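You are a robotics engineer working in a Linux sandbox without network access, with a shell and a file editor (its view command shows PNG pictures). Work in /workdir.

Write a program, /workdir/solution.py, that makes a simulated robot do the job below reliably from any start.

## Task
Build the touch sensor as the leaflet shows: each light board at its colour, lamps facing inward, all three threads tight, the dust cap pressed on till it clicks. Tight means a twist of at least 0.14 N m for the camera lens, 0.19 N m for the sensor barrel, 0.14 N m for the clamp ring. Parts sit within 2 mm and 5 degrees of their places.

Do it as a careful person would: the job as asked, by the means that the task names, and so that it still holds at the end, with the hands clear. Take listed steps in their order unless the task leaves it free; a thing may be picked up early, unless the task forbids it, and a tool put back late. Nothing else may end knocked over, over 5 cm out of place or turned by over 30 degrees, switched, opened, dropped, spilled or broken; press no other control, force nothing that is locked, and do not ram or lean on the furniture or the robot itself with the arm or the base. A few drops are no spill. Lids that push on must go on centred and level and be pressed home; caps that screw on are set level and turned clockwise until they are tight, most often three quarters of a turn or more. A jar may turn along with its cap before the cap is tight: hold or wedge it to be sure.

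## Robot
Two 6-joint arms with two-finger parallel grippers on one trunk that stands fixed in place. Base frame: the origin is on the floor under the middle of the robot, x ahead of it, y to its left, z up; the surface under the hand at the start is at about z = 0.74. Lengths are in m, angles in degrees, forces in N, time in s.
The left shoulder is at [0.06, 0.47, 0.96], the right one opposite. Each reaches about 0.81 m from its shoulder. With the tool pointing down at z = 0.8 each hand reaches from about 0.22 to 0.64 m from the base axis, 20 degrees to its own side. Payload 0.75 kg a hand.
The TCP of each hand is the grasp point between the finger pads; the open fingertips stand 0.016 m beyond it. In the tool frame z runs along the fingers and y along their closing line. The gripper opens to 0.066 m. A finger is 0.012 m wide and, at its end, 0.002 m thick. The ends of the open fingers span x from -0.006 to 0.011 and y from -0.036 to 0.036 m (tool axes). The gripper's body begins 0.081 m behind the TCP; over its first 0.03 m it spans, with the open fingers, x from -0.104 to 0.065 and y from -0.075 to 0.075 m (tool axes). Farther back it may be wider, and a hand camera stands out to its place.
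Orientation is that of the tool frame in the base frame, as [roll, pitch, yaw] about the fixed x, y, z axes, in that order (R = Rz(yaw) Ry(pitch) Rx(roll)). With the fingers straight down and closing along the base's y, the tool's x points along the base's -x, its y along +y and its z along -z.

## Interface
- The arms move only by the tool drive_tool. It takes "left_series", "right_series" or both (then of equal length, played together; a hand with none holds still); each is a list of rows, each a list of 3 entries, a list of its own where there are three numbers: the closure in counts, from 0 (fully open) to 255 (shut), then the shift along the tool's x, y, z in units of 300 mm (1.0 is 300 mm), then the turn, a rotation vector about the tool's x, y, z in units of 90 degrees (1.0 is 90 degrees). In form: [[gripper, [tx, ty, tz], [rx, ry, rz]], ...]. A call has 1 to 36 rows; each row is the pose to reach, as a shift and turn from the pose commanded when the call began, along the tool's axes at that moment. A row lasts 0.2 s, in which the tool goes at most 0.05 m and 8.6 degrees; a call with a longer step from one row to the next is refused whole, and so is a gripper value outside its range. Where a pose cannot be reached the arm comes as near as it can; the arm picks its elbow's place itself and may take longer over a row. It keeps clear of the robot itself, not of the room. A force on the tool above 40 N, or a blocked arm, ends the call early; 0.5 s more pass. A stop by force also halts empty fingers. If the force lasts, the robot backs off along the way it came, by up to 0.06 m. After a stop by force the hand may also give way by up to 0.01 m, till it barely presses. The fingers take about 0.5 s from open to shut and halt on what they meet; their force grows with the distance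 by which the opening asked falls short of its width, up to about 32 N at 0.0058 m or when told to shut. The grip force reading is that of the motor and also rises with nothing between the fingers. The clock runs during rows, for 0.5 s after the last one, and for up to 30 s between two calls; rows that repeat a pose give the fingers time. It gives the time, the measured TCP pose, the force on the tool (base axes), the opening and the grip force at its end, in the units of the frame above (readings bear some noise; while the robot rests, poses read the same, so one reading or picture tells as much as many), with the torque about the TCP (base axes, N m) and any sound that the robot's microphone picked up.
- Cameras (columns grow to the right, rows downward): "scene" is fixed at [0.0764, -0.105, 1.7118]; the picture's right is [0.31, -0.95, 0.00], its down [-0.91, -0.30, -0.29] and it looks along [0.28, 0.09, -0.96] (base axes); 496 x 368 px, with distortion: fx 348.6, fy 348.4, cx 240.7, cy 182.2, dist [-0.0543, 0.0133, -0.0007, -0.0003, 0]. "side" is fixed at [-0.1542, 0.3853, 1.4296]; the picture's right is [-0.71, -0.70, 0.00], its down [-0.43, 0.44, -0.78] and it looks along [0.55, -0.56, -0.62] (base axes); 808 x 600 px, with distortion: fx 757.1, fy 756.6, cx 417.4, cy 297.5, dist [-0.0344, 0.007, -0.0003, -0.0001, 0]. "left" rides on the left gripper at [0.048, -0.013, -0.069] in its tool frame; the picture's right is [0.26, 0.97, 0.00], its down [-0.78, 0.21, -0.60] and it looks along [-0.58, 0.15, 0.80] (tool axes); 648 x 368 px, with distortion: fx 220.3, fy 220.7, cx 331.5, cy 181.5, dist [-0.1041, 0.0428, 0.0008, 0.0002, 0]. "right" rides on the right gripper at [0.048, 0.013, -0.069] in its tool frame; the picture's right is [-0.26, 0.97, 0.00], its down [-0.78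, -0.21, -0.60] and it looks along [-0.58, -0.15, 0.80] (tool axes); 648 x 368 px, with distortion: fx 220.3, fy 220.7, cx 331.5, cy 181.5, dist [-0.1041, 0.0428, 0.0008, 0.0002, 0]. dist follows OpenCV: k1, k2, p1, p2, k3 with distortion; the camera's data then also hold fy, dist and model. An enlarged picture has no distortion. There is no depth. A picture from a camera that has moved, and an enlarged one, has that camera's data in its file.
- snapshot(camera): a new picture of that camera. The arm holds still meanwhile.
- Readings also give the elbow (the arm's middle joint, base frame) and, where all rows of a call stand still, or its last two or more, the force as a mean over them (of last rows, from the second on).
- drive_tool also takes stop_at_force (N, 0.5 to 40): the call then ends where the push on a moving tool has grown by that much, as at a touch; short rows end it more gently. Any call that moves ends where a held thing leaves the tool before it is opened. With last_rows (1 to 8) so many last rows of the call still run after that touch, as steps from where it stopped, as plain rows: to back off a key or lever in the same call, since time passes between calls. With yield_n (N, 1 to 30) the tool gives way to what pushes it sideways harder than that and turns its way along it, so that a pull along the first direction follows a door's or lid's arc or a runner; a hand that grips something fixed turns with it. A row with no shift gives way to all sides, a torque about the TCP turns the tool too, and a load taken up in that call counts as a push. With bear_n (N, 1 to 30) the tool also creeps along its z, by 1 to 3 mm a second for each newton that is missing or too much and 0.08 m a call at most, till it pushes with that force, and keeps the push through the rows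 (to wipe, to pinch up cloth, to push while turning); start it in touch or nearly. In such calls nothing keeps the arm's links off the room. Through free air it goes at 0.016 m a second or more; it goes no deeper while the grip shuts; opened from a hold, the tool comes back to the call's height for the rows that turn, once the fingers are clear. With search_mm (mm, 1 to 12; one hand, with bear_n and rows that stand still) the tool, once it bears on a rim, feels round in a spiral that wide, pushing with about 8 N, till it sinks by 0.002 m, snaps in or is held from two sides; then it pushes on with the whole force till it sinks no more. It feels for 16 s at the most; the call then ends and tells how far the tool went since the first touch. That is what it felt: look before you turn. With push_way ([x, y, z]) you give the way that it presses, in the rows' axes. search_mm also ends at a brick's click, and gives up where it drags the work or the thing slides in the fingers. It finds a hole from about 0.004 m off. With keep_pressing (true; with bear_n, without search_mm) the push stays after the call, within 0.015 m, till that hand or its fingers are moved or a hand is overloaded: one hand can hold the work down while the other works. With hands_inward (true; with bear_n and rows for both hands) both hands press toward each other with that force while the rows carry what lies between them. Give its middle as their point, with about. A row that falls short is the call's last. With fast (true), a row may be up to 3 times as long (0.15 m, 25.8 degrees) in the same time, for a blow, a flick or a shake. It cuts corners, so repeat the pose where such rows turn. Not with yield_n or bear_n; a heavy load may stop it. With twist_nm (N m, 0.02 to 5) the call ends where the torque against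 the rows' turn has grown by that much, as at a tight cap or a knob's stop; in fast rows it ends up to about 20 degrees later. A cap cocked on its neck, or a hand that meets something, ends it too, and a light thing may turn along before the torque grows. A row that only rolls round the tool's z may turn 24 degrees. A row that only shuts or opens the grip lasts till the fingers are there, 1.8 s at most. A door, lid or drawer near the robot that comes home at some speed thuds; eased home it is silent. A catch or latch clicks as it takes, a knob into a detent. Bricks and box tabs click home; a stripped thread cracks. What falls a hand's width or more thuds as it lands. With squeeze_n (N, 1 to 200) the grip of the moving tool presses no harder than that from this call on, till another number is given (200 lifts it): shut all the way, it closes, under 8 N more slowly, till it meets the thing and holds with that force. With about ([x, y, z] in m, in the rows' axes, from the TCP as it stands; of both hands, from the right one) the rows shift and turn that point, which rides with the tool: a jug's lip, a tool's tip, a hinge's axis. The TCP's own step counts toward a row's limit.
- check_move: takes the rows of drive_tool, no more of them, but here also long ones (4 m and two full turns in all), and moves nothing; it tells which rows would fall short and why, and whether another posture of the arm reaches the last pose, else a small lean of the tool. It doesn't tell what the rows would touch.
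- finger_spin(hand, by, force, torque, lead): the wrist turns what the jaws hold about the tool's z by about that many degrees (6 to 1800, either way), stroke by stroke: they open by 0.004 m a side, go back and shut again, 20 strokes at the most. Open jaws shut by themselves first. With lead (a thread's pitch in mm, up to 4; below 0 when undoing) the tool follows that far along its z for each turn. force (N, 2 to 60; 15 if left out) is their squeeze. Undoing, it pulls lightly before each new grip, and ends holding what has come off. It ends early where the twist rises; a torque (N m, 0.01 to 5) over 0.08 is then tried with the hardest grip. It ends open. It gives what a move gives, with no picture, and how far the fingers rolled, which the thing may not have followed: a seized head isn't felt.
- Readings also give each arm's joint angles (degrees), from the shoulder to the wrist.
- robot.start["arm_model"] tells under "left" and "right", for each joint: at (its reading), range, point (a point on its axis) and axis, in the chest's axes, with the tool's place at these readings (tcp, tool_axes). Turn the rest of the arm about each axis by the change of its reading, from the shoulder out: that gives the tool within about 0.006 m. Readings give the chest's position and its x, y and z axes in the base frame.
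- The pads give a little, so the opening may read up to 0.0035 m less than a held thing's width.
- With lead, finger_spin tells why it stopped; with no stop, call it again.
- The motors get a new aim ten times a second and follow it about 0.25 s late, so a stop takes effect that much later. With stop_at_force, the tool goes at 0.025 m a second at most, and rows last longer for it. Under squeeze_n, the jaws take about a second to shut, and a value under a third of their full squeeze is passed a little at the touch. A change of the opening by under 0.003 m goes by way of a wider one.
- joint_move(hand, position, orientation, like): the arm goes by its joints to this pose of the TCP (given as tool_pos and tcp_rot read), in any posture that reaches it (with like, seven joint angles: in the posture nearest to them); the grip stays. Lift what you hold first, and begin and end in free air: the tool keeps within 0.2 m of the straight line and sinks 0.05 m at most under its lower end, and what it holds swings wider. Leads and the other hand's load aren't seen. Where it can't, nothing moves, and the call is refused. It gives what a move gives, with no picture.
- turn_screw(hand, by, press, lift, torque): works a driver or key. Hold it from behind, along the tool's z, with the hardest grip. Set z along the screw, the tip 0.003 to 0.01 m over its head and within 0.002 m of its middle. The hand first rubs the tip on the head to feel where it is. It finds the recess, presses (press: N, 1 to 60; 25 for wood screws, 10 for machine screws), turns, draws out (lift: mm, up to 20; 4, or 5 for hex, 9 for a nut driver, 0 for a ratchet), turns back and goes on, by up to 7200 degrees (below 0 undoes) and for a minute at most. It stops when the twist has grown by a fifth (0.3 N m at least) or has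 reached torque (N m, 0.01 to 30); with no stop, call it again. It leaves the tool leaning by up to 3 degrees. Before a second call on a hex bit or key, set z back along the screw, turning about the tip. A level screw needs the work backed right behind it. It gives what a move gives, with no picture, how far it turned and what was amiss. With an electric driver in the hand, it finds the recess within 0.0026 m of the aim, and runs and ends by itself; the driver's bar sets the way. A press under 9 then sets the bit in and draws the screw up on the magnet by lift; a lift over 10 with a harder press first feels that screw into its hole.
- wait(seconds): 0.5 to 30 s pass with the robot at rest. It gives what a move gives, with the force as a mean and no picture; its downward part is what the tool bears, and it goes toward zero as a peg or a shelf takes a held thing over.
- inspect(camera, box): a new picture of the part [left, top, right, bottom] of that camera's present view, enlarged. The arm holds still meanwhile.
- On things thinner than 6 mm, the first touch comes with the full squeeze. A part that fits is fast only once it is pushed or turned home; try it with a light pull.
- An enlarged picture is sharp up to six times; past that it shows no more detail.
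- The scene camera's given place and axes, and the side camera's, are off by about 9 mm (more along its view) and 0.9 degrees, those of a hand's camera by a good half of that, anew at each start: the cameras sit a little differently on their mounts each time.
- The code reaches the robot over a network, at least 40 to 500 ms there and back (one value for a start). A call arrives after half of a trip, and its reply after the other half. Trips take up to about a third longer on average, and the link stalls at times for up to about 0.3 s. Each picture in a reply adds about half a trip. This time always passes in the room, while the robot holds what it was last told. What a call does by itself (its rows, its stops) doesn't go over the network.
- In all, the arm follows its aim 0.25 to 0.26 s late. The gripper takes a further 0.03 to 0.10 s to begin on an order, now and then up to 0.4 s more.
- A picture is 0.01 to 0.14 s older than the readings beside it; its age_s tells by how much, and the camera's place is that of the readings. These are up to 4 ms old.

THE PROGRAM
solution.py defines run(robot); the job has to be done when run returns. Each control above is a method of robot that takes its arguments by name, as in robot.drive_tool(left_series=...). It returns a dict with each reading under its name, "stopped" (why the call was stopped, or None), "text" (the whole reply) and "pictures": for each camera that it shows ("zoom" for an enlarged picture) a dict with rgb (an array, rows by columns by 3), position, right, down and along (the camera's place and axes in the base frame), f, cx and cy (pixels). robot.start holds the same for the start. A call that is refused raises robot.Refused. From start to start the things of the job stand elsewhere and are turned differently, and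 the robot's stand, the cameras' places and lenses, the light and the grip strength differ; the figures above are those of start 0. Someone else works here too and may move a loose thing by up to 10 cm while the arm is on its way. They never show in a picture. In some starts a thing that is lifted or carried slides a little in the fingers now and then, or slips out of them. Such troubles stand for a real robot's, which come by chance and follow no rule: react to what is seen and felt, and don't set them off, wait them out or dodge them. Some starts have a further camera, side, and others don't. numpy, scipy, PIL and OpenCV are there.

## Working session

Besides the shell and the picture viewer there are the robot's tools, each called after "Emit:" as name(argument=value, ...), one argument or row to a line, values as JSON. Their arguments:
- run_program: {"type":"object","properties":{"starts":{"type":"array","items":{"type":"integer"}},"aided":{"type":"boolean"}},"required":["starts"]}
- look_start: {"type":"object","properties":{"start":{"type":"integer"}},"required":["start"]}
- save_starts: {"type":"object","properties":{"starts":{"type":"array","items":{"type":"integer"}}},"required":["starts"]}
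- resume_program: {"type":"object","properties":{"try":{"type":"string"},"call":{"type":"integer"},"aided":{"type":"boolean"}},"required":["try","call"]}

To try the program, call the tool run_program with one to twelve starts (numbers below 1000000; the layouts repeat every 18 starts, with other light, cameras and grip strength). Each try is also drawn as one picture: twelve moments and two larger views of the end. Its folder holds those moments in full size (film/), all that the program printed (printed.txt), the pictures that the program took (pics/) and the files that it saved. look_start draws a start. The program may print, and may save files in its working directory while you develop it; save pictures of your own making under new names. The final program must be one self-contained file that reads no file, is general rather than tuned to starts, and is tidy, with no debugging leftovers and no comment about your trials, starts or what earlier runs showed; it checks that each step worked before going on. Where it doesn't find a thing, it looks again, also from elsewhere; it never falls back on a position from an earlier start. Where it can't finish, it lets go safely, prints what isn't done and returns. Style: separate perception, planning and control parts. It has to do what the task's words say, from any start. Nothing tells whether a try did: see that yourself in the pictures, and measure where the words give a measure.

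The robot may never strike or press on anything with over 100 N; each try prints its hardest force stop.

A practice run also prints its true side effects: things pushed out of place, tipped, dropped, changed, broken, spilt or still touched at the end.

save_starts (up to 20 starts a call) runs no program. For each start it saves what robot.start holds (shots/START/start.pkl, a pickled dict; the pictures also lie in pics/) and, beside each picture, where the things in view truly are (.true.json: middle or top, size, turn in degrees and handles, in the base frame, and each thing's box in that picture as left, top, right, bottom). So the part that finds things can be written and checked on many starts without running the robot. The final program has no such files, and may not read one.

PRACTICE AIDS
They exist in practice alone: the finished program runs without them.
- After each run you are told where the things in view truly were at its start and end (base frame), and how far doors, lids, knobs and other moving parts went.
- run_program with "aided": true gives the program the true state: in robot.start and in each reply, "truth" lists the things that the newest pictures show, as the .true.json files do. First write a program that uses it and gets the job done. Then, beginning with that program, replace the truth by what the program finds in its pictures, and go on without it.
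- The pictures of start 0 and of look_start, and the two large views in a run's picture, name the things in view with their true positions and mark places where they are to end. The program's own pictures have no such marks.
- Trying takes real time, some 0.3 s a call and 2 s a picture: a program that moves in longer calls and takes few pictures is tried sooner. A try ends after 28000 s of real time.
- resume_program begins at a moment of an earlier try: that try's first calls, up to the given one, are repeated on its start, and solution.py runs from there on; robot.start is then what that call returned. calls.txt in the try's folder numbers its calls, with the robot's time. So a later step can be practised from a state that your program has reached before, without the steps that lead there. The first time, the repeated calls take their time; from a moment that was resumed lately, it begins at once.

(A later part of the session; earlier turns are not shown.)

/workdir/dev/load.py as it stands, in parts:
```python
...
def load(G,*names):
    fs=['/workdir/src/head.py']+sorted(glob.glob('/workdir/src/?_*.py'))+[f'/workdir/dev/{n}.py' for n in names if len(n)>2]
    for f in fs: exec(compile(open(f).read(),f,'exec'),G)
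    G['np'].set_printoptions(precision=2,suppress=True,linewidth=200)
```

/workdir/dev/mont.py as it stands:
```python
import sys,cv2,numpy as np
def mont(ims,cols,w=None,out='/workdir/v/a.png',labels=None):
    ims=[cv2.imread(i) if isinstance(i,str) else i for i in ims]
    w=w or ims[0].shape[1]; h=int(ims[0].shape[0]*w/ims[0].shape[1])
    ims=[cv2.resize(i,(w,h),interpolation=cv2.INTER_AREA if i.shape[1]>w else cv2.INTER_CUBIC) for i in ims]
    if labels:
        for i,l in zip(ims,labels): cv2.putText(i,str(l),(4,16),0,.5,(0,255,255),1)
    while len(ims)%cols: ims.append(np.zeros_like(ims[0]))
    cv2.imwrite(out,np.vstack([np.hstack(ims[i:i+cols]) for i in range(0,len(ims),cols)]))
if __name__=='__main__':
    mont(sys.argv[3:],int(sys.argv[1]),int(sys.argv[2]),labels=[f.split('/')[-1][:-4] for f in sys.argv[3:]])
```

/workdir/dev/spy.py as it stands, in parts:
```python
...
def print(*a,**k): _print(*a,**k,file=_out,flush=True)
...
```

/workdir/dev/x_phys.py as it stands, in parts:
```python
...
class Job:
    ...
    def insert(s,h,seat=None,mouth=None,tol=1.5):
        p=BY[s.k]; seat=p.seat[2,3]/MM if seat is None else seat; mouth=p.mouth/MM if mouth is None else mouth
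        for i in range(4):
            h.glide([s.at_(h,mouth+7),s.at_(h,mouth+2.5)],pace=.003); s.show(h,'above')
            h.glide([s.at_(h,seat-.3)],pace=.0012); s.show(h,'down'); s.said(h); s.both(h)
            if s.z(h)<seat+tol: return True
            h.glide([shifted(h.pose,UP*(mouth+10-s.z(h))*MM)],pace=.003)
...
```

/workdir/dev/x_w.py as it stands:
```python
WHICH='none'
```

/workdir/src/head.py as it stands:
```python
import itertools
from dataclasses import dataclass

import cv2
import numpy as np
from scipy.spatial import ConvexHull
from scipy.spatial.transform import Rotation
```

```bash
cd /workdir; sed -n '/KEEP cal/,$p' runs/030_start9/out.txt | grep -v -E "travel|locate|inhand|settle|above" | sed 's/ lag \[[^]]*\]//; s/ press \[[^]]*\]//; s/flex.*part/part/' | cut -c1-170; grep -E "above|PICK" runs/030_start8/out.txt | tail -16 | sed 's/ press.*//'
```

```text
KEEP cal call 47
PICK barrel left lean 0 cost 0.0 Hold(azimuth=0, width=0.057, low=0.018000000000000002)
 grip 55.9 19.5 [ 0.   0.1 -0.5][-0.   0.1 -0.1]
   both 0.79 0.92 slip [-0.  0.  0.][0. 0. 0.] part [-1.1  0.5 56.9][0.1 0.  0.2]
  down t 140 [-0.5  0.1 19. ][-0.   0.1 -0.2] F [-4.4  4.8  6.5] w 55.7
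   both 0.79 0.87 slip [ 0.4  0.  -0.3][ 0.1 -0.1 -0. ] part [-0.2  0.  18.9][ 0.1 -0.1 -0.3]
span -150 140
  0 150 t 149 yaw -150.1 [-0.3 -0.  18.1] t5 -0.12 w 55.9  
   seen 0.82 0.79 [ 0.1 -0.1 18.5][-0.1 -0.1 -0.1] truth [18. 60.] 55.0 0 
  1 440 t 181 yaw -150.1 [-0.9 -0.4 19.1] t5 -0.01 w 55.9  
  2 730 t 212 yaw -149.8 [-0.1 -0.1 17.6] t5 -0.06 w 55.9  
   seen 0.81 0.82 [ 0.1 -0.1 17.1][-0.2 -0.1 -0. ] truth [17. 59.] -171.0 0 
  3 1020 t 244 yaw -150.1 [-0.8 -0.3 17.1] t5 -0.03 w 56.1  
  4 1309 t 275 yaw -149.5 [-1.3 -0.7 14.9] t5 -0.14 w 56.6  
   seen 0.84 0.81 [ 0.1 -0.1 16.3][-0.1 -0.1 -0. ] truth [16. 58.] -154.0 0 
   seen 0.84 0.80 [ 0.   0.2 16.5][ 0.1 -0.2  0. ] truth [16. 58.] -154.0 0 
  grip 12 t 309 yaw -95.6 [-0.3  0.1 19.7] t5 -0.06 w 56.6  
  twist 0.20 t 313 yaw -143.7 [-8.9 -4.5 17.5] t5 -0.42 w 55.2  
   seen 0.84 0.81 [ 0.   0.2 16.5][ 0.1 -0.1 -0. ] truth [16. 58.] -154.0 0 
  grip 13 t 321 yaw -94.7 [-0.1  0.7 16.1] t5 0.01 w 56.4  
  twist 0.30 t 326 yaw -143.4 [-6.  -3.1 15.4] t5 -0.45 w 56.4  
   seen 0.84 0.82 [ 0.   0.2 16.5][ 0.1 -0.1  0. ] truth [16. 58.] -154.0 0 
 band after stop [-0.02  0.12  1.09  0.69 -0.31 -0.63] [-0.13  2.56  0.02  0.23  0.18 -0.58] [-0.6  0.1 -1.2][ 0.1  0.1 -0.2]
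 band after swing [-0.06  0.05  1.13 -0.03  0.03  0.19] [-0.08  2.58 -0.19  0.28  0.31 -0.44] [-0.6 -1.  -0.5][-0.1  0.2 -0. ]
KEEP barrel call 130
PICK window left lean 5 cost 0.2 Hold(azimuth=0, width=0.046, low=0.005)
 grip 44.2 19.9 [-0.2 -0.2 -1. ][-0.  -0.1 -0. ]
   both 0.62 0.45 slip [-0.  0.  0.][-0. -0. -0.] part [ 0.4  0.6 67. ][-0.1 -0.4 -0. ]
  down t 383 [-0.3  0.6 53.3][0.2 0.2 0. ] F [-14.4  12.9   3.3] w 44.2
   both 0.64 0.39 slip [ 0.  0. -0.][ 0.  0. -0.] part [-0.4  0.7 53.2][-0.1  0.2 -0. ]
 release at [-0.4  0.5  1.6][ 0.2  0.2 20.1]
 opened [-0.4  0.5  2. ][ 0.3  0.3 20.1]
truth [-1.  0.] [52. 64.] yaw -140.0 tilt 0
KEEP window call 150
PICK dome left lean 25 cost 0.4 Hold(azimuth=0, width=0.0358, low=0.0045000000000000005)
 grip 34.5 17.4 [ 1.  -0.1 -0.4][-0.   0.4 -0.1]
   both 0.72 0.32 slip [-0.  0.  0.][ 0.1 -0.  -0. ] part [-0.   1.3 72.8][0.5 0.2 0.1]
  down t 414 [ 0.5  0.8 63.9][ 0.1 -0.1  0.1] F [2.2 0.7 9. ] w 34.5
   both 0.70 0.38 slip [ 0.  0. -0.][ 0.1 -0.   0. ] part [ 0.6  1.  64.1][-0.  -0.1 -0. ]
 release at [0.7 0.6 0.5][  0.2  -0.1 -10.1]
 opened [0.6 0.5 0.2][  0.2  -0.2 -10.1]
truth [0. 0.] [64. 83.] yaw 3.0 tilt 0
KEEP dome call 171
PICK clamp left lean 0 cost 0.0 Hold(azimuth=0, width=0.059000000000000004, low=0.006)
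 grip 57.3 19.4 [-0.6  0.  -0.8][-0.1 -0.1 -0. ]
   both 0.84 0.92 slip [-0. -0.  0.][-0.  0.  0.] part [-1.3 -0.1 91.9][-0.1  0.   0. ]
  feel 74 t 448 [-2.3  1.4 70.6][0.3 0.4 0.1] F [-2.9  2.8  4.2] w 57.3
  feel 68 t 450 [-0.1  0.2 66. ][ 0.1  0.1 -0. ] F [-6.4  5.1  2.5] w 57.3
  feel 63 t 452 [-0.5  2.  61.7][ 0.4  0.2 -0. ] F [ 1.3 -1.6  5. ] w 57.3
  feel 59 t 454 [-0.6  1.6 58.6][ 0.3  0.1 -0. ] F [-10.2  11.6   5.5] w 57.3
  feel 56 t 456 [-0.2  0.2 55.2][0.2 0.2 0. ] F [-17.6  19.8   0.7] w 57.3
  feel 53 t 458 [-0.3  0.2 54.1][0.  0.1 0. ] F [ 9.4 -9.4  6.4] w 56.8
  feel 50 t 460 [-0.   0.3 53.8][-0.1 -0.2  0. ] F [-4.2  5.3 10.7] w 56.8
   both 0.81 0.91 slip [0.1 0.  0.9][ 0.1  0.2 -0. ] part [-0.1 -0.1 55. ][0.  0.1 0. ]
truth [-1.  0.] [55. 73.] yaw 67.0 tilt 0
span -150 140
  0 150 t 470 yaw -149.8 [-0.4 -0.1 53.2] t5 -0.13 w 57.0  
   seen 0.80 0.81 [-0.1 -0.1 55. ][-0.3 -0.5 -0.1] truth [54. 72.] -81.0 0 
  1 440 t 502 yaw -149.8 [-0.4 -0.3 53.6] t5 -0.13 w 57.0  
  2 730 t 533 yaw -150.0 [-0.1  0.1 54.3] t5 -0.09 w 57.3  
   seen 0.82 0.79 [-0.2 -0.1 53.7][-0.2 -0.4 -0.1] truth [53. 71.] 55.0 0 
  3 1019 t 564 yaw -149.9 [ 0.3 -0.  53.3] t5 -0.12 w 57.3  
  4 1309 t 596 yaw -149.0 [ 8.8  3.4 52.2] t5 -0.20 w 56.4  
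   seen 0.81 0.81 [-0.1 -0.1 53. ][-0.4 -0.5 -0.1] truth [52. 70.] 66.0 0 
   seen 0.80 0.81 [-0.   0.1 53.1][ 0.5 -0.2  0. ] truth [52. 70.] 66.0 0 
  grip 12 t 629 yaw -95.5 [-0.2  0.6 54.5] t5 -0.02 w 57.5  
  twist 0.15 t 633 yaw -143.1 [11.2  5.9 52.7] t5 -0.46 w 55.2  
   seen 0.80 0.83 [-0.1 -0.  52.9][ 0.5 -0.1 -0. ] truth [52. 70.] 66.0 0 
  grip 13 t 639 yaw -94.5 [-0.3  0.6 52.5] t5 0.00 w 57.0  
  twist 0.25 t 644 yaw -142.8 [12.1  6.2 52.8] t5 -0.42 w 54.5  
   seen 0.82 0.82 [ 0.1 -0.  53. ][ 0.5 -0.1  0. ] truth [52. 70.] 66.0 0 
KEEP clamp call 249
PICK cap left lean 35 cost 1.2 Hold(azimuth=0, width=0.044, low=0.007)
 grip 42.8 18.7 [ 0.3 -0.2 -0.3][ 0.1  0.  -0. ]
   both 0.62 0.00 slip [0.1 0.1 0. ][ 0. -0. -0.] part [ 1.1  1.6 90. ][ 1.  -0.3  0.2]
KEEP cap call 262
  feel 80 t 680 [-0.2  1.9 78.7][ 0.4 -0.1  0. ] F [ 4.4 -3.8  4.7] w 42.8
  feel 76 t 682 [ 2.   0.5 76. ][ 0.  -0.4  0.2] F [-13.7   9.5   4. ] w 42.8
  feel 73 t 684 [-0.7  0.3 72. ][-0.  -0.1 -0.2] F [-2.8  1.8  2.9] w 42.8
  feel 70 t 686 [-0.1  0.  71.8][-0.  -0.1  0. ] F [-18.6  12.3   4.8] w 42.8
  feel 67 t 688 [ 0.8 -0.4 71.4][-0.  -0.1 -0.1] F [-19.8  12.8   8.2] w 42.8
   both 0.65 0.00 slip [-0.  0.  0.][ 0.1 -0.   0. ] part [ 0.7 -0.5 71.6][ 0.1 -0.1 -0.1]
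truth [ 0. -1.] [71. 89.] yaw 168.0 tilt 0
  above t 450 [ 1.1 -0.9 48.3][-0.1 -0.2  0.1]
PICK red left lean 40 cost 2.9 Hold(azimuth=0.0, width=0.016, low=0.018000000000000002)
  above t 500 [-1.  -0.4 27.2][-0.1  0.2  0. ]
  above t 509 [ 1.  -1.  27.4][-0.2  0.  -0. ]
  above t 517 [ 0.3 -2.3 26.1][-0.3  0.1 -0.1]
  above t 525 [-1.3  1.1 26.1][ 0.3  0.4 -0.1]
PICK green left lean 20 cost 0.3 Hold(azimuth=3.141592653589793, width=0.016, low=0.018000000000000002)
  above t 569 [-0.3  0.4 25.7][ 0.4  0.1 -0.1]
  above t 577 [-0.6  1.2 26.8][-0.1 -0.2 -0.1]
  above t 586 [-0.7  0.2 26.2][ 0.   0.1 -0.3]
  above t 594 [-0.4  1.2 26.5][0.  0.2 0.1]
PICK blue left lean -15 cost 2003.4 Hold(azimuth=-1.5707963267948966, width=0.003, low=0.021)
  above t 632 [-0.4  0.  27.1][ 0.1  0.1 -0. ]
  above t 641 [-1.6 -0.4 26.4][ 0.2  0.3 -0. ]
  above t 650 [-0.5  0.5 27.9][-0.1  0.1 -0.1]
  above t 659 [ 0.1  0.3 28.6][ 0.2 -0.3 -0.1]
```

```bash
cd /workdir; cat > /tmp/s.py <<'E'
import sys,pickle,glob,cv2,numpy as np
sys.path.insert(0,'/workdir/dev')
from mont import mont
ims=[];lab=[]
for r in sorted(glob.glob('/workdir/runs/00[56]_*')):
    L=pickle.load(open(r+'/log.pkl','rb'))
    for e in L:
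        if e['tag']=='call' and e['pics']:
            if e['name']=='snapshot' and 'scene' in e['pics']: ims.append(e['pics']['scene']['rgb'][...,::-1].copy()); lab.append(r[-7:]); break
print([(e['name'],e['args'],[(k,p['rgb'].shape,round(p['f'])) for k,p in e['pics'].items()]) for e in L if e['tag']=='call'][:9])
mont(ims,3,430,labels=lab)
E
python3 /tmp/s.py; grep -c . runs/030_start11/out.txt; grep -E "span|seen" runs/030_start11/out.txt | head -5
```

```text
156
span -150 5
   seen 0.86 0.84 [ 0.1  0.2 38.1][ 0.2 -0.3 -0. ] truth [38. 50.] 168.0 0 87.0
   seen 0.87 0.84 [ 0.1  0.1 37.5][-0.  -0.5  0. ] truth [38. 50.] -127.0 0 87.0
   seen 0.86 0.84 [ 0.1  0.1 36.8][-0.1 -0.6  0. ] truth [37. 49.] -66.0 0 87.0
   seen 0.90 0.84 [-0.  -0.1 36.3][-0.2 -0.5  0. ] truth [36. 48.] -6.0 0 87.0Traceback (most recent call last):
  File "/tmp/s.py", line 8, in <module>
    if e['tag']=='call' and e['pics']:
       ~^^^^^^^
KeyError: 'tag'
```

View /workdir/v/a.png

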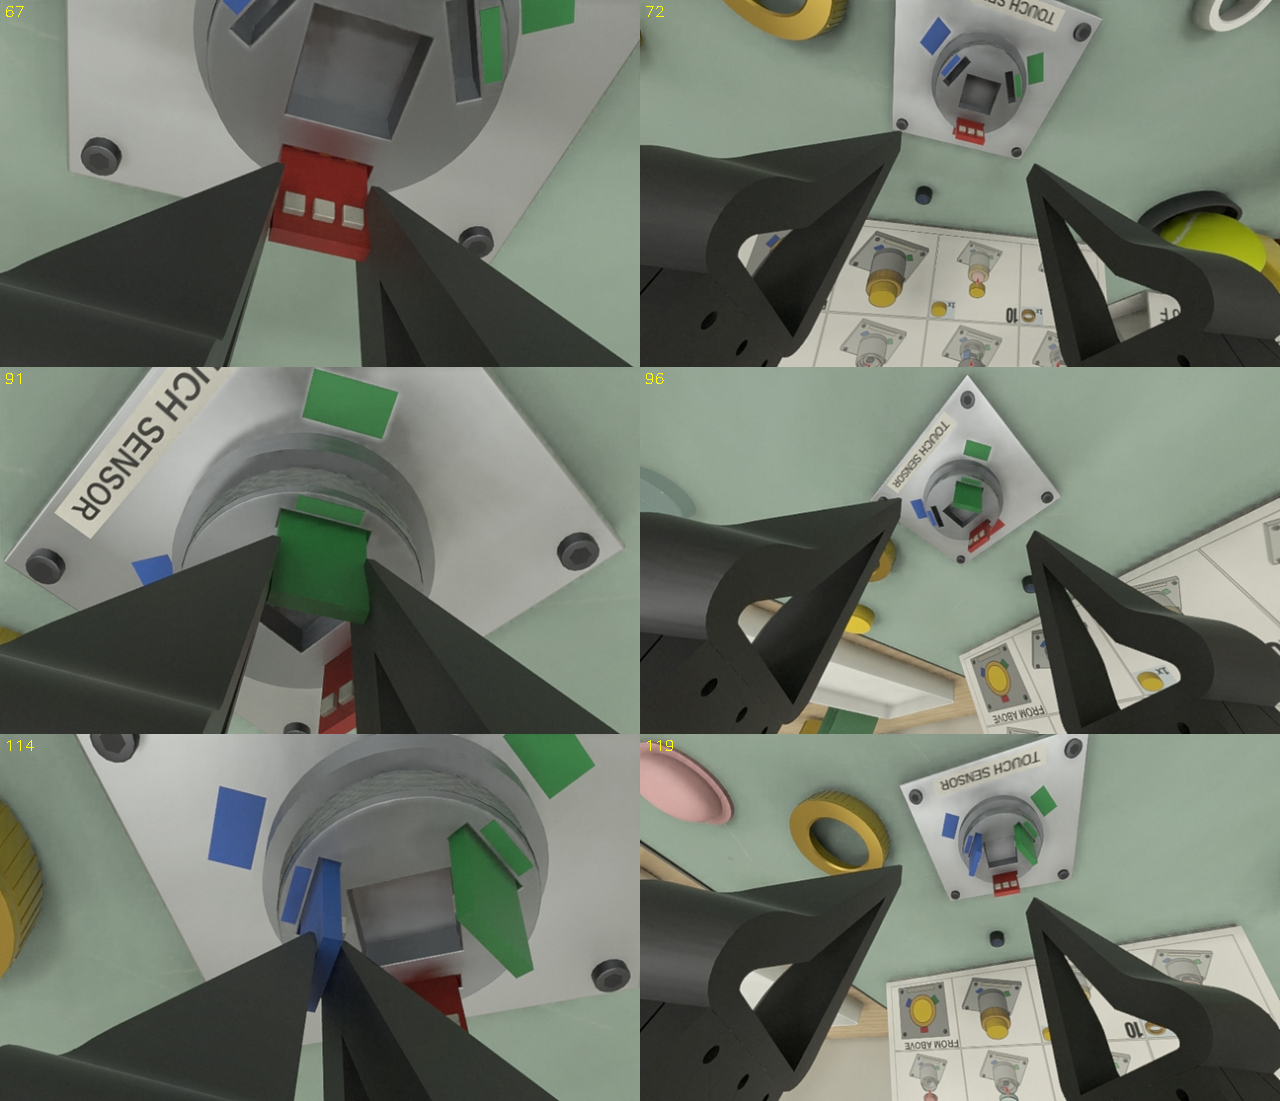

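```bash
cd /workdir; wc -l src/* dev/*.py dev/b.sh; cat dev/b.sh dev/build.py dev/load.py
```

```text
   125 src/a_geometry.py
   120 src/b_shapes.py
    79 src/b_shapes2.py
   162 src/c_vision.py
   172 src/d_kinematics.py
    86 src/e_parts.py
   119 src/h_planning.py
     7 src/head.py
   195 src/k_control.py
     6 dev/build.py
    48 dev/bundle.py
     9 dev/crops.py
    88 dev/fit0.py
    56 dev/fitparts.py
     8 dev/jplot.py
    11 dev/lags.py
    81 dev/lib.py
     6 dev/load.py
    11 dev/mont.py
    14 dev/noise.py
    13 dev/noise2.py
    10 dev/over.py
     6 dev/pics.py
    19 dev/plot.py
    18 dev/replay.py
    29 dev/spy.py
     9 dev/t5.py
    38 dev/vote.py
    24 dev/x_1.py
    19 dev/x_2.py
    39 dev/x_cal.py
    16 dev/x_ctl.py
   167 dev/x_phys.py
    28 dev/x_sysid.py
    21 dev/x_views.py
     1 dev/x_w.py
     3 dev/b.sh
  1863 total
#!/bin/bash
# b.sh WHICH modules...
cd /workdir; echo "WHICH='$1'" > dev/x_w.py; shift; python3 dev/build.py spy x_w x_cal x_phys "$@"
import sys,glob
src=[open('/workdir/src/head.py').read()]+[open(f).read() for f in sorted(glob.glob('/workdir/src/?_*.py'))]
out=''
for s in src: out+=('\n\n' if s.startswith('# ==') else '')+s
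for n in sys.argv[1:]: out+='\n\n'+open(f'/workdir/dev/{n}.py').read()
open('/workdir/solution.py','w').write(out); compile(out,'s','exec'); print(len(out.splitlines()),'lines')
import glob,pickle,sys,time
from mont import mont
def load(G,*names):
    fs=['/workdir/src/head.py']+sorted(glob.glob('/workdir/src/?_*.py'))+[f'/workdir/dev/{n}.py' for n in names if len(n)>2]
    for f in fs: exec(compile(open(f).read(),f,'exec'),G)
    G['np'].set_printoptions(precision=2,suppress=True,linewidth=200)
```

```bash
cd /workdir; cat src/head.py src/a_geometry.py src/b_shapes.py src/b_shapes2.py
```

```text
import itertools
from dataclasses import dataclass

import cv2
import numpy as np
from scipy.spatial import ConvexHull
from scipy.spatial.transform import Rotation
# ======================================================================
# Geometry
# ======================================================================
MM = 0.001
DEG = np.pi / 180
UP = np.array([0.0, 0.0, 1.0])


def rotation(vector):
    """Rotation matrix of a rotation vector."""
    return cv2.Rodrigues(np.asarray(vector, float))[0]


def rotation_vector(matrix):
    return Rotation.from_matrix(matrix).as_rotvec()


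def frame(position=(0, 0, 0), axes=None):
    """A 4 x 4 pose."""
    pose = np.eye(4)
    pose[:3, 3] = position
    if axes is not None:
        pose[:3, :3] = axes
    return pose


def yawed(angle, position=(0, 0, 0)):
    return frame(position, rotation(UP * angle))


def inverse(pose):
    axes = pose[:3, :3].T
    return frame(-axes @ pose[:3, 3], axes)


def apply(pose, points):
    return np.asarray(points) @ pose[:3, :3].T + pose[:3, 3]


def shifted(pose, shift):
    """The pose moved along the outer frame's axes."""
    return frame(pose[:3, 3] + shift, pose[:3, :3])


def nudged(pose, step):
    """The pose after a shift and a turn about its origin, both in the outer frame's axes."""
    return frame(pose[:3, 3] + step[:3], rotation(step[3:]) @ pose[:3, :3])


def difference(pose, origin):
    """The step that nudges origin into pose."""
    return np.r_[pose[:3, 3] - origin[:3, 3], rotation_vector(pose[:3, :3] @ origin[:3, :3].T)]


def norm(vector):
    return float(np.linalg.norm(vector))


def unit(vector):
    return np.asarray(vector, float) / max(norm(vector), 1e-12)


def wrapped(angle, period=2 * np.pi):
    return (angle + period / 2) % period - period / 2


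def heading(vector):
    return float(np.arctan2(vector[1], vector[0]))


def level(angle):
    return np.array([np.cos(angle), np.sin(angle), 0.0])


def tilt_of(pose):
    return float(np.arccos(np.clip(pose[2, 2], -1, 1)))


def turn_between(a, b):
    """The shortest rotation vector that takes direction a to direction b."""
    axis = np.cross(a, b)
    return unit(axis) * np.arctan2(norm(axis), np.dot(a, b))


def leaning(azimuth, lean):
    """Tool axes with a level closing line and the fingers leaning out toward the azimuth."""
    out = level(azimuth)
    z = out * np.sin(lean) - UP * np.cos(lean)
    x = -out * np.cos(lean) - UP * np.sin(lean)
    return np.c_[x, np.cross(z, x), z]


def spread(shift, turn, axes=np.eye(3)):
    """Covariance of a pose from its standard deviations along and about the given axes."""
    both = np.kron(np.eye(2), axes)
    return both @ np.diag(np.r_[np.ones(3) * shift, np.ones(3) * turn] ** 2) @ both.T


def between(a, b, share):
    """The pose that lies that share of the way from a to b."""
    return nudged(a, difference(b, a) * share)


@dataclass
class Estimate:
    """A pose and the covariance of the step that would nudge it to the truth."""
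    pose: np.ndarray
    covariance: np.ndarray

    def within(self, outer):
        """The same estimate after a change of frame."""
        both = np.kron(np.eye(2), outer[:3, :3])
        return Estimate(outer @ self.pose, both @ self.covariance @ both.T)

    def loosened(self, shift, turn):
        return Estimate(self.pose, self.covariance + spread(shift, turn))

    @property
    def position(self):
        return self.pose[:3, 3]

    @property
    def doubt(self):
        """The largest standard deviation of the position."""
        return float(np.sqrt(np.linalg.eigvalsh(self.covariance[:3, :3])[-1]))
# ======================================================================
# Perception: shapes (all sizes in mm; a shape's origin is the middle of its foot)
# ======================================================================
def line(a, b, count):
    """Edge samples (point, direction) along a segment."""
    a, b = np.array(a, float), np.array(b, float)
    along = (np.arange(count)[:, None] + 1) / (count + 1)
    return np.c_[(a + (b - a) * along) * MM, np.tile(unit(b - a), (count, 1))]


def circle(radius, z, count, centre=(0, 0)):
    a = np.arange(count) * 2 * np.pi / count
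    points = np.c_[centre[0] + radius * np.cos(a), centre[1] + radius * np.sin(a), z + 0 * a]
    return np.c_[points * MM, -np.sin(a), np.cos(a), 0 * a]


def outline(corners, counts):
    ends = zip(corners, corners[1:] + corners[:1])
    return np.vstack([line(a, b, counts[i % len(counts)]) for i, (a, b) in enumerate(ends)])


def rectangle(x, deep, wide, z, counts, yaw=0.0):
    """A level rectangle with its middle x out from the axis, toward the yaw."""
    corners = [(x + i * deep / 2, j * wide / 2, z) for i, j in ((-1, -1), (1, -1), (1, 1), (-1, 1))]
    edges, turn = outline(corners, counts), rotation(UP * yaw).T
    return np.c_[edges[:, :3] @ turn, edges[:, 3:] @ turn]


def wall(radius, low, high, count):
    """Profile samples (radius, z, outward normal) of a cylinder, for its outline."""
    return np.array([(radius * MM, z * MM, 1, 0) for z in np.linspace(low, high, count)])


def rounding(radius, low, inward, rise, count):
    """Profile samples of a quarter ellipse that leads in from a wall's top."""
    a = np.linspace(5, 85, count) * DEG
    normals = np.c_[np.cos(a) / inward, np.sin(a) / rise]
    normals /= np.linalg.norm(normals, axis=1, keepdims=True)
    return np.c_[(radius - inward * (1 - np.cos(a))) * MM, (low + rise * np.sin(a)) * MM, normals]


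def uprights(deep, wide, low, high, count):
    corners = itertools.product((-deep / 2, deep / 2), (-wide / 2, wide / 2))
    return np.vstack([line((x, y, low), (x, y, high), count) for x, y in corners])


def prism(radius, low, high, centre=(0, 0), sides=24):
    """A convex solid as rows (normal, distance) of its faces."""
    a = np.arange(sides) * 2 * np.pi / sides
    normals = np.r_[np.c_[np.cos(a), np.sin(a), 0 * a], [UP, -UP]]
    reach = radius * np.cos(np.pi / sides) + normals[:sides, :2] @ np.array(centre)
    return np.c_[normals, np.r_[reach, high, -low] * MM]


def block(low, high):
    return np.c_[np.r_[np.eye(3), -np.eye(3)], np.r_[high, -np.array(low)] * MM]


def hull(points):
    faces = ConvexHull(points).equations * [1, 1, 1, -1]
    return np.unique(faces.round(7), axis=0)


def tube(inner, outer, low, high, sides=12):
    """Convex solids that together fill a ring."""
    a = np.arange(sides + 1) * 2 * np.pi / sides
    radii = inner / np.cos(np.pi / sides), outer
    return [hull([(level(b) * r + UP * z) * MM for r in radii for b in a[i:i + 2] for z in (low, high)])
            for i in range(sides)]


def placed(solids, pose):
    """The solids, given in the pose's frame, in the outer frame."""
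    moved = []
    for faces in solids:
        normals = faces[:, :3] @ pose[:3, :3].T
        moved.append(np.c_[normals, faces[:, 3] + normals @ pose[:3, 3]])
    return moved


def hidden(points, solids, margin=-0.2 * MM):
    """Which points (camera frame) lie behind or in one of the solids, grown by the margin."""
    covered = np.zeros(len(points), bool)
    for faces in solids:
        rate = points @ faces[:, :3].T
        room = faces[:, 3] + margin
        with np.errstate(divide="ignore", invalid="ignore"):
            crossing = room / rate
        enters = np.where(rate < 0, crossing, 0).max(axis=1)
        leaves = np.where(rate > 0, crossing, 1).min(axis=1)
        covered |= np.maximum(enters, 0) < np.minimum(leaves, 1)
    return covered


class Shape:
    """What a rigid thing shows: edges, outlines of round walls, solids and spots of colour."""

    def __init__(self, edges, solids, profile=(), spots=None):
        self.edges = np.vstack(edges)
        self.solids = solids
        self.profile = np.vstack(profile) if len(profile) else np.zeros((0, 4))
        self.spots = spots or {}

    def seen_edges(self, pose, blockers=()):
        """Edge samples that the camera can see, in the shape's frame; pose is in the camera's."""
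        eye = inverse(pose)[:3, 3]
        r, z, out, up = self.profile.T
        cosine = (out * r + up * (z - eye[2])) / np.maximum(out * norm(eye[:2]), 1e-9)
        samples = [self.edges]
        for side in (-1, 1):
            a = heading(eye) + side * np.arccos(np.clip(cosine, -1, 1))
            points = np.c_[r * np.cos(a), r * np.sin(a), z]
            normals = np.c_[out * np.cos(a), out * np.sin(a), up]
            along = np.cross(normals, points - eye)
            along /= np.linalg.norm(along, axis=1, keepdims=True) + 1e-12
            samples.append(np.c_[points, along][np.abs(cosine) < 1])
        samples = np.vstack(samples)
        points = apply(pose, samples[:, :3])
        covered = hidden(points, placed(self.solids, pose)) | hidden(points, blockers, 0.4 * MM)
        return samples[~covered & (points[:, 2] > 0.015)]


SLOT_RADIUS = 17.5
SLOT_YAWS = {"red": 0.0, "green": 120 * DEG, "blue": -120 * DEG}
BOSS_TOP = 25.7


def base_shape():
    edges = [rectangle(0, 95.5, 102.8, 7.5, (16, 16)), rectangle(-41, 9, 62, 8, (3, 12)),
             circle(28.1, 15.9, 30), circle(24.35, BOSS_TOP, 48), rectangle(0, 19.2, 19.2, BOSS_TOP, (7, 7))]
    solids = [prism(24.35, 0, BOSS_TOP), prism(28.1, 0, 15.9)]
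    for yaw in SLOT_YAWS.values():
        edges += [rectangle(34.55, 9.15, 16.2, 8, (6, 9), yaw),
                  rectangle(SLOT_RADIUS, 3.9, 17.1, BOSS_TOP, (2, 7), yaw),
                  rectangle(21.3, 3.75, 12.2, BOSS_TOP + 0.15, (2, 5), yaw)]
    for screw in itertools.product((-40, 40), (-44, 44)):
        edges.append(circle(3.87, 10.9, 10, screw))
        solids.append(prism(3.87, 0, 10.9, screw, 8))
    return Shape(edges, solids)


def rack_shape():
    edges = [rectangle(0, 39.7, 135.2, z, (8, 24)) for z in (0, 15.65)]
    edges += [circle(2.7, 16.7, 8, (11.9, y)) for y in (-24, 24)]
    return Shape(edges, [block((-19.8, -67.5, 0), (19.8, 67.5, 15.6))])


def module_shape():
    edges = [rectangle(0, 17.8, 17.8, 17.84, (8, 8)), uprights(17.7, 17.7, 6.5, 17, 6),
             circle(3.7, 22.1, 12), rectangle(0, 3.72, 3.72, 22.3, (3, 3))]
    edges += [rectangle(0, 17.88, 17.88, z, (6, 6)) for z in (1.46, 4.02, 5.71)]
    return Shape(edges, [block((-8.75, -8.75, 0), (8.75, 8.75, 17.7)), prism(4.5, 0, 20.8), prism(3.6, 0, 21.9)])


def board_shape():
    edges = [rectangle(0, 3.06, 15.93, z, (3, 10)) for z in (0, 29)] + [uprights(3.06, 15.93, 0, 29, 14)]
    solids = [block((-1.45, -7.9, 0), (1.45, 7.9, 28.9))]
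    for y in (-4.95, 0, 4.95):
        a, b = y - 1.68, y + 1.68
        edges += [outline([(-2.69, a, 21.07), (-2.69, b, 21.07), (-2.69, b, 24.95), (-2.69, a, 24.95)], (2,)),
                  line((-1.53, a, 24.95), (-1.53, b, 24.95), 2)]
        solids.append(block((-2.6, a + 0.1, 21.17), (0, b - 0.1, 24.85)))
    return Shape(edges, solids)


BASE, RACK, MODULE, BOARD = base_shape(), rack_shape(), module_shape(), board_shape()
LENS = Shape([circle(7.46, 11.77, 36), circle(5.03, 12.03, 24), circle(8.0, 0, 24)],
             [prism(7.7, 0.3, 9), prism(7.3, 0.3, 11.6)], [wall(8.26, 2, 8, 7)])
DIFFUSER = Shape([circle(12.68, 12.04, 40), circle(8.72, 11.22, 30), circle(9.53, 12.04, 20),
                  circle(12.99, 0.48, 30), circle(8.73, 0.8, 20)],
                 tube(9.6, 12.6, 0.2, 11.8) + tube(8.8, 10, 1, 11), [wall(12.99, 1.5, 10.5, 6)])
BARREL = Shape([circle(25.61, 42, 48), circle(24.16, 42, 36), circle(23.36, 41.16, 40), circle(20.51, 35.53, 36),
                circle(28.11, 36.05, 36), circle(28.42, 0.5, 40)],
               tube(25, 28.2, 0.5, 35.5) + tube(23.6, 25.5, 30, 41) + tube(20.6, 25, 33, 35.4), [wall(28.42, 3, 30, 12)])
WINDOW = Shape([circle(22.96, 11.18, 48), circle(22.15, 11.98, 32), circle(22.96, 0.75, 32), circle(22.2, 0, 32)],
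               [], [wall(22.96, 2, 10, 4)])
DOME = Shape([circle(22.51, 2.97, 48), circle(22.6, 0.3, 36), circle(18.03, 2.97, 24)],
             [prism(22.2, 0.3, 2.9), prism(17.7, 0, 9.7), prism(14.9, 0, 15)],
             [wall(18.03, 4, 9.7, 3), rounding(18.03, 9.67, 11.81, 8.47, 22)])
CLAMP = Shape([circle(28.92, 17.97, 56), circle(18.57, 16.69, 36), circle(19.79, 17.97, 30), circle(29.1, 0.1, 40)],
              tube(26.5, 28.7, 0.3, 17.8) + tube(18.8, 27, 8, 16.6), [wall(29.58, 2, 14, 7)])
CAP = Shape([circle(21.63, 17.17, 56), circle(21.7, 0.3, 40)], [prism(21.3, 0.3, 17.1)], [wall(21.76, 2, 14, 7)])


def finger_corners(width, side, back):
    """The corners of a finger's cross-section, that far behind its tip, in the hand's frame."""
    inner = width / MM / 2 - 0.07 + 0.101 * back
    outer = inner + 1.79 + 0.344 * back
    wide, narrow = 4.95 + 0.365 * back, 4.95 + 0.192 * back
    return [(x, side * y, -back) for x, y in ((-wide, inner), (wide, inner), (narrow, outer), (-narrow, outer))]


def finger_shape(width):
    edges, solids = [], []
    for side in (1, -1):
        tip, root = finger_corners(width, side, 0), finger_corners(width, side, 40)
        edges += [line(tip[0], tip[1], 6), line(tip[1], tip[2], 2), line(tip[0], root[0], 25), line(tip[2], root[2], 25)]
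        solids.append(hull(np.array(tip + finger_corners(width, side, 55)) * MM))
    return Shape(edges, solids)
```

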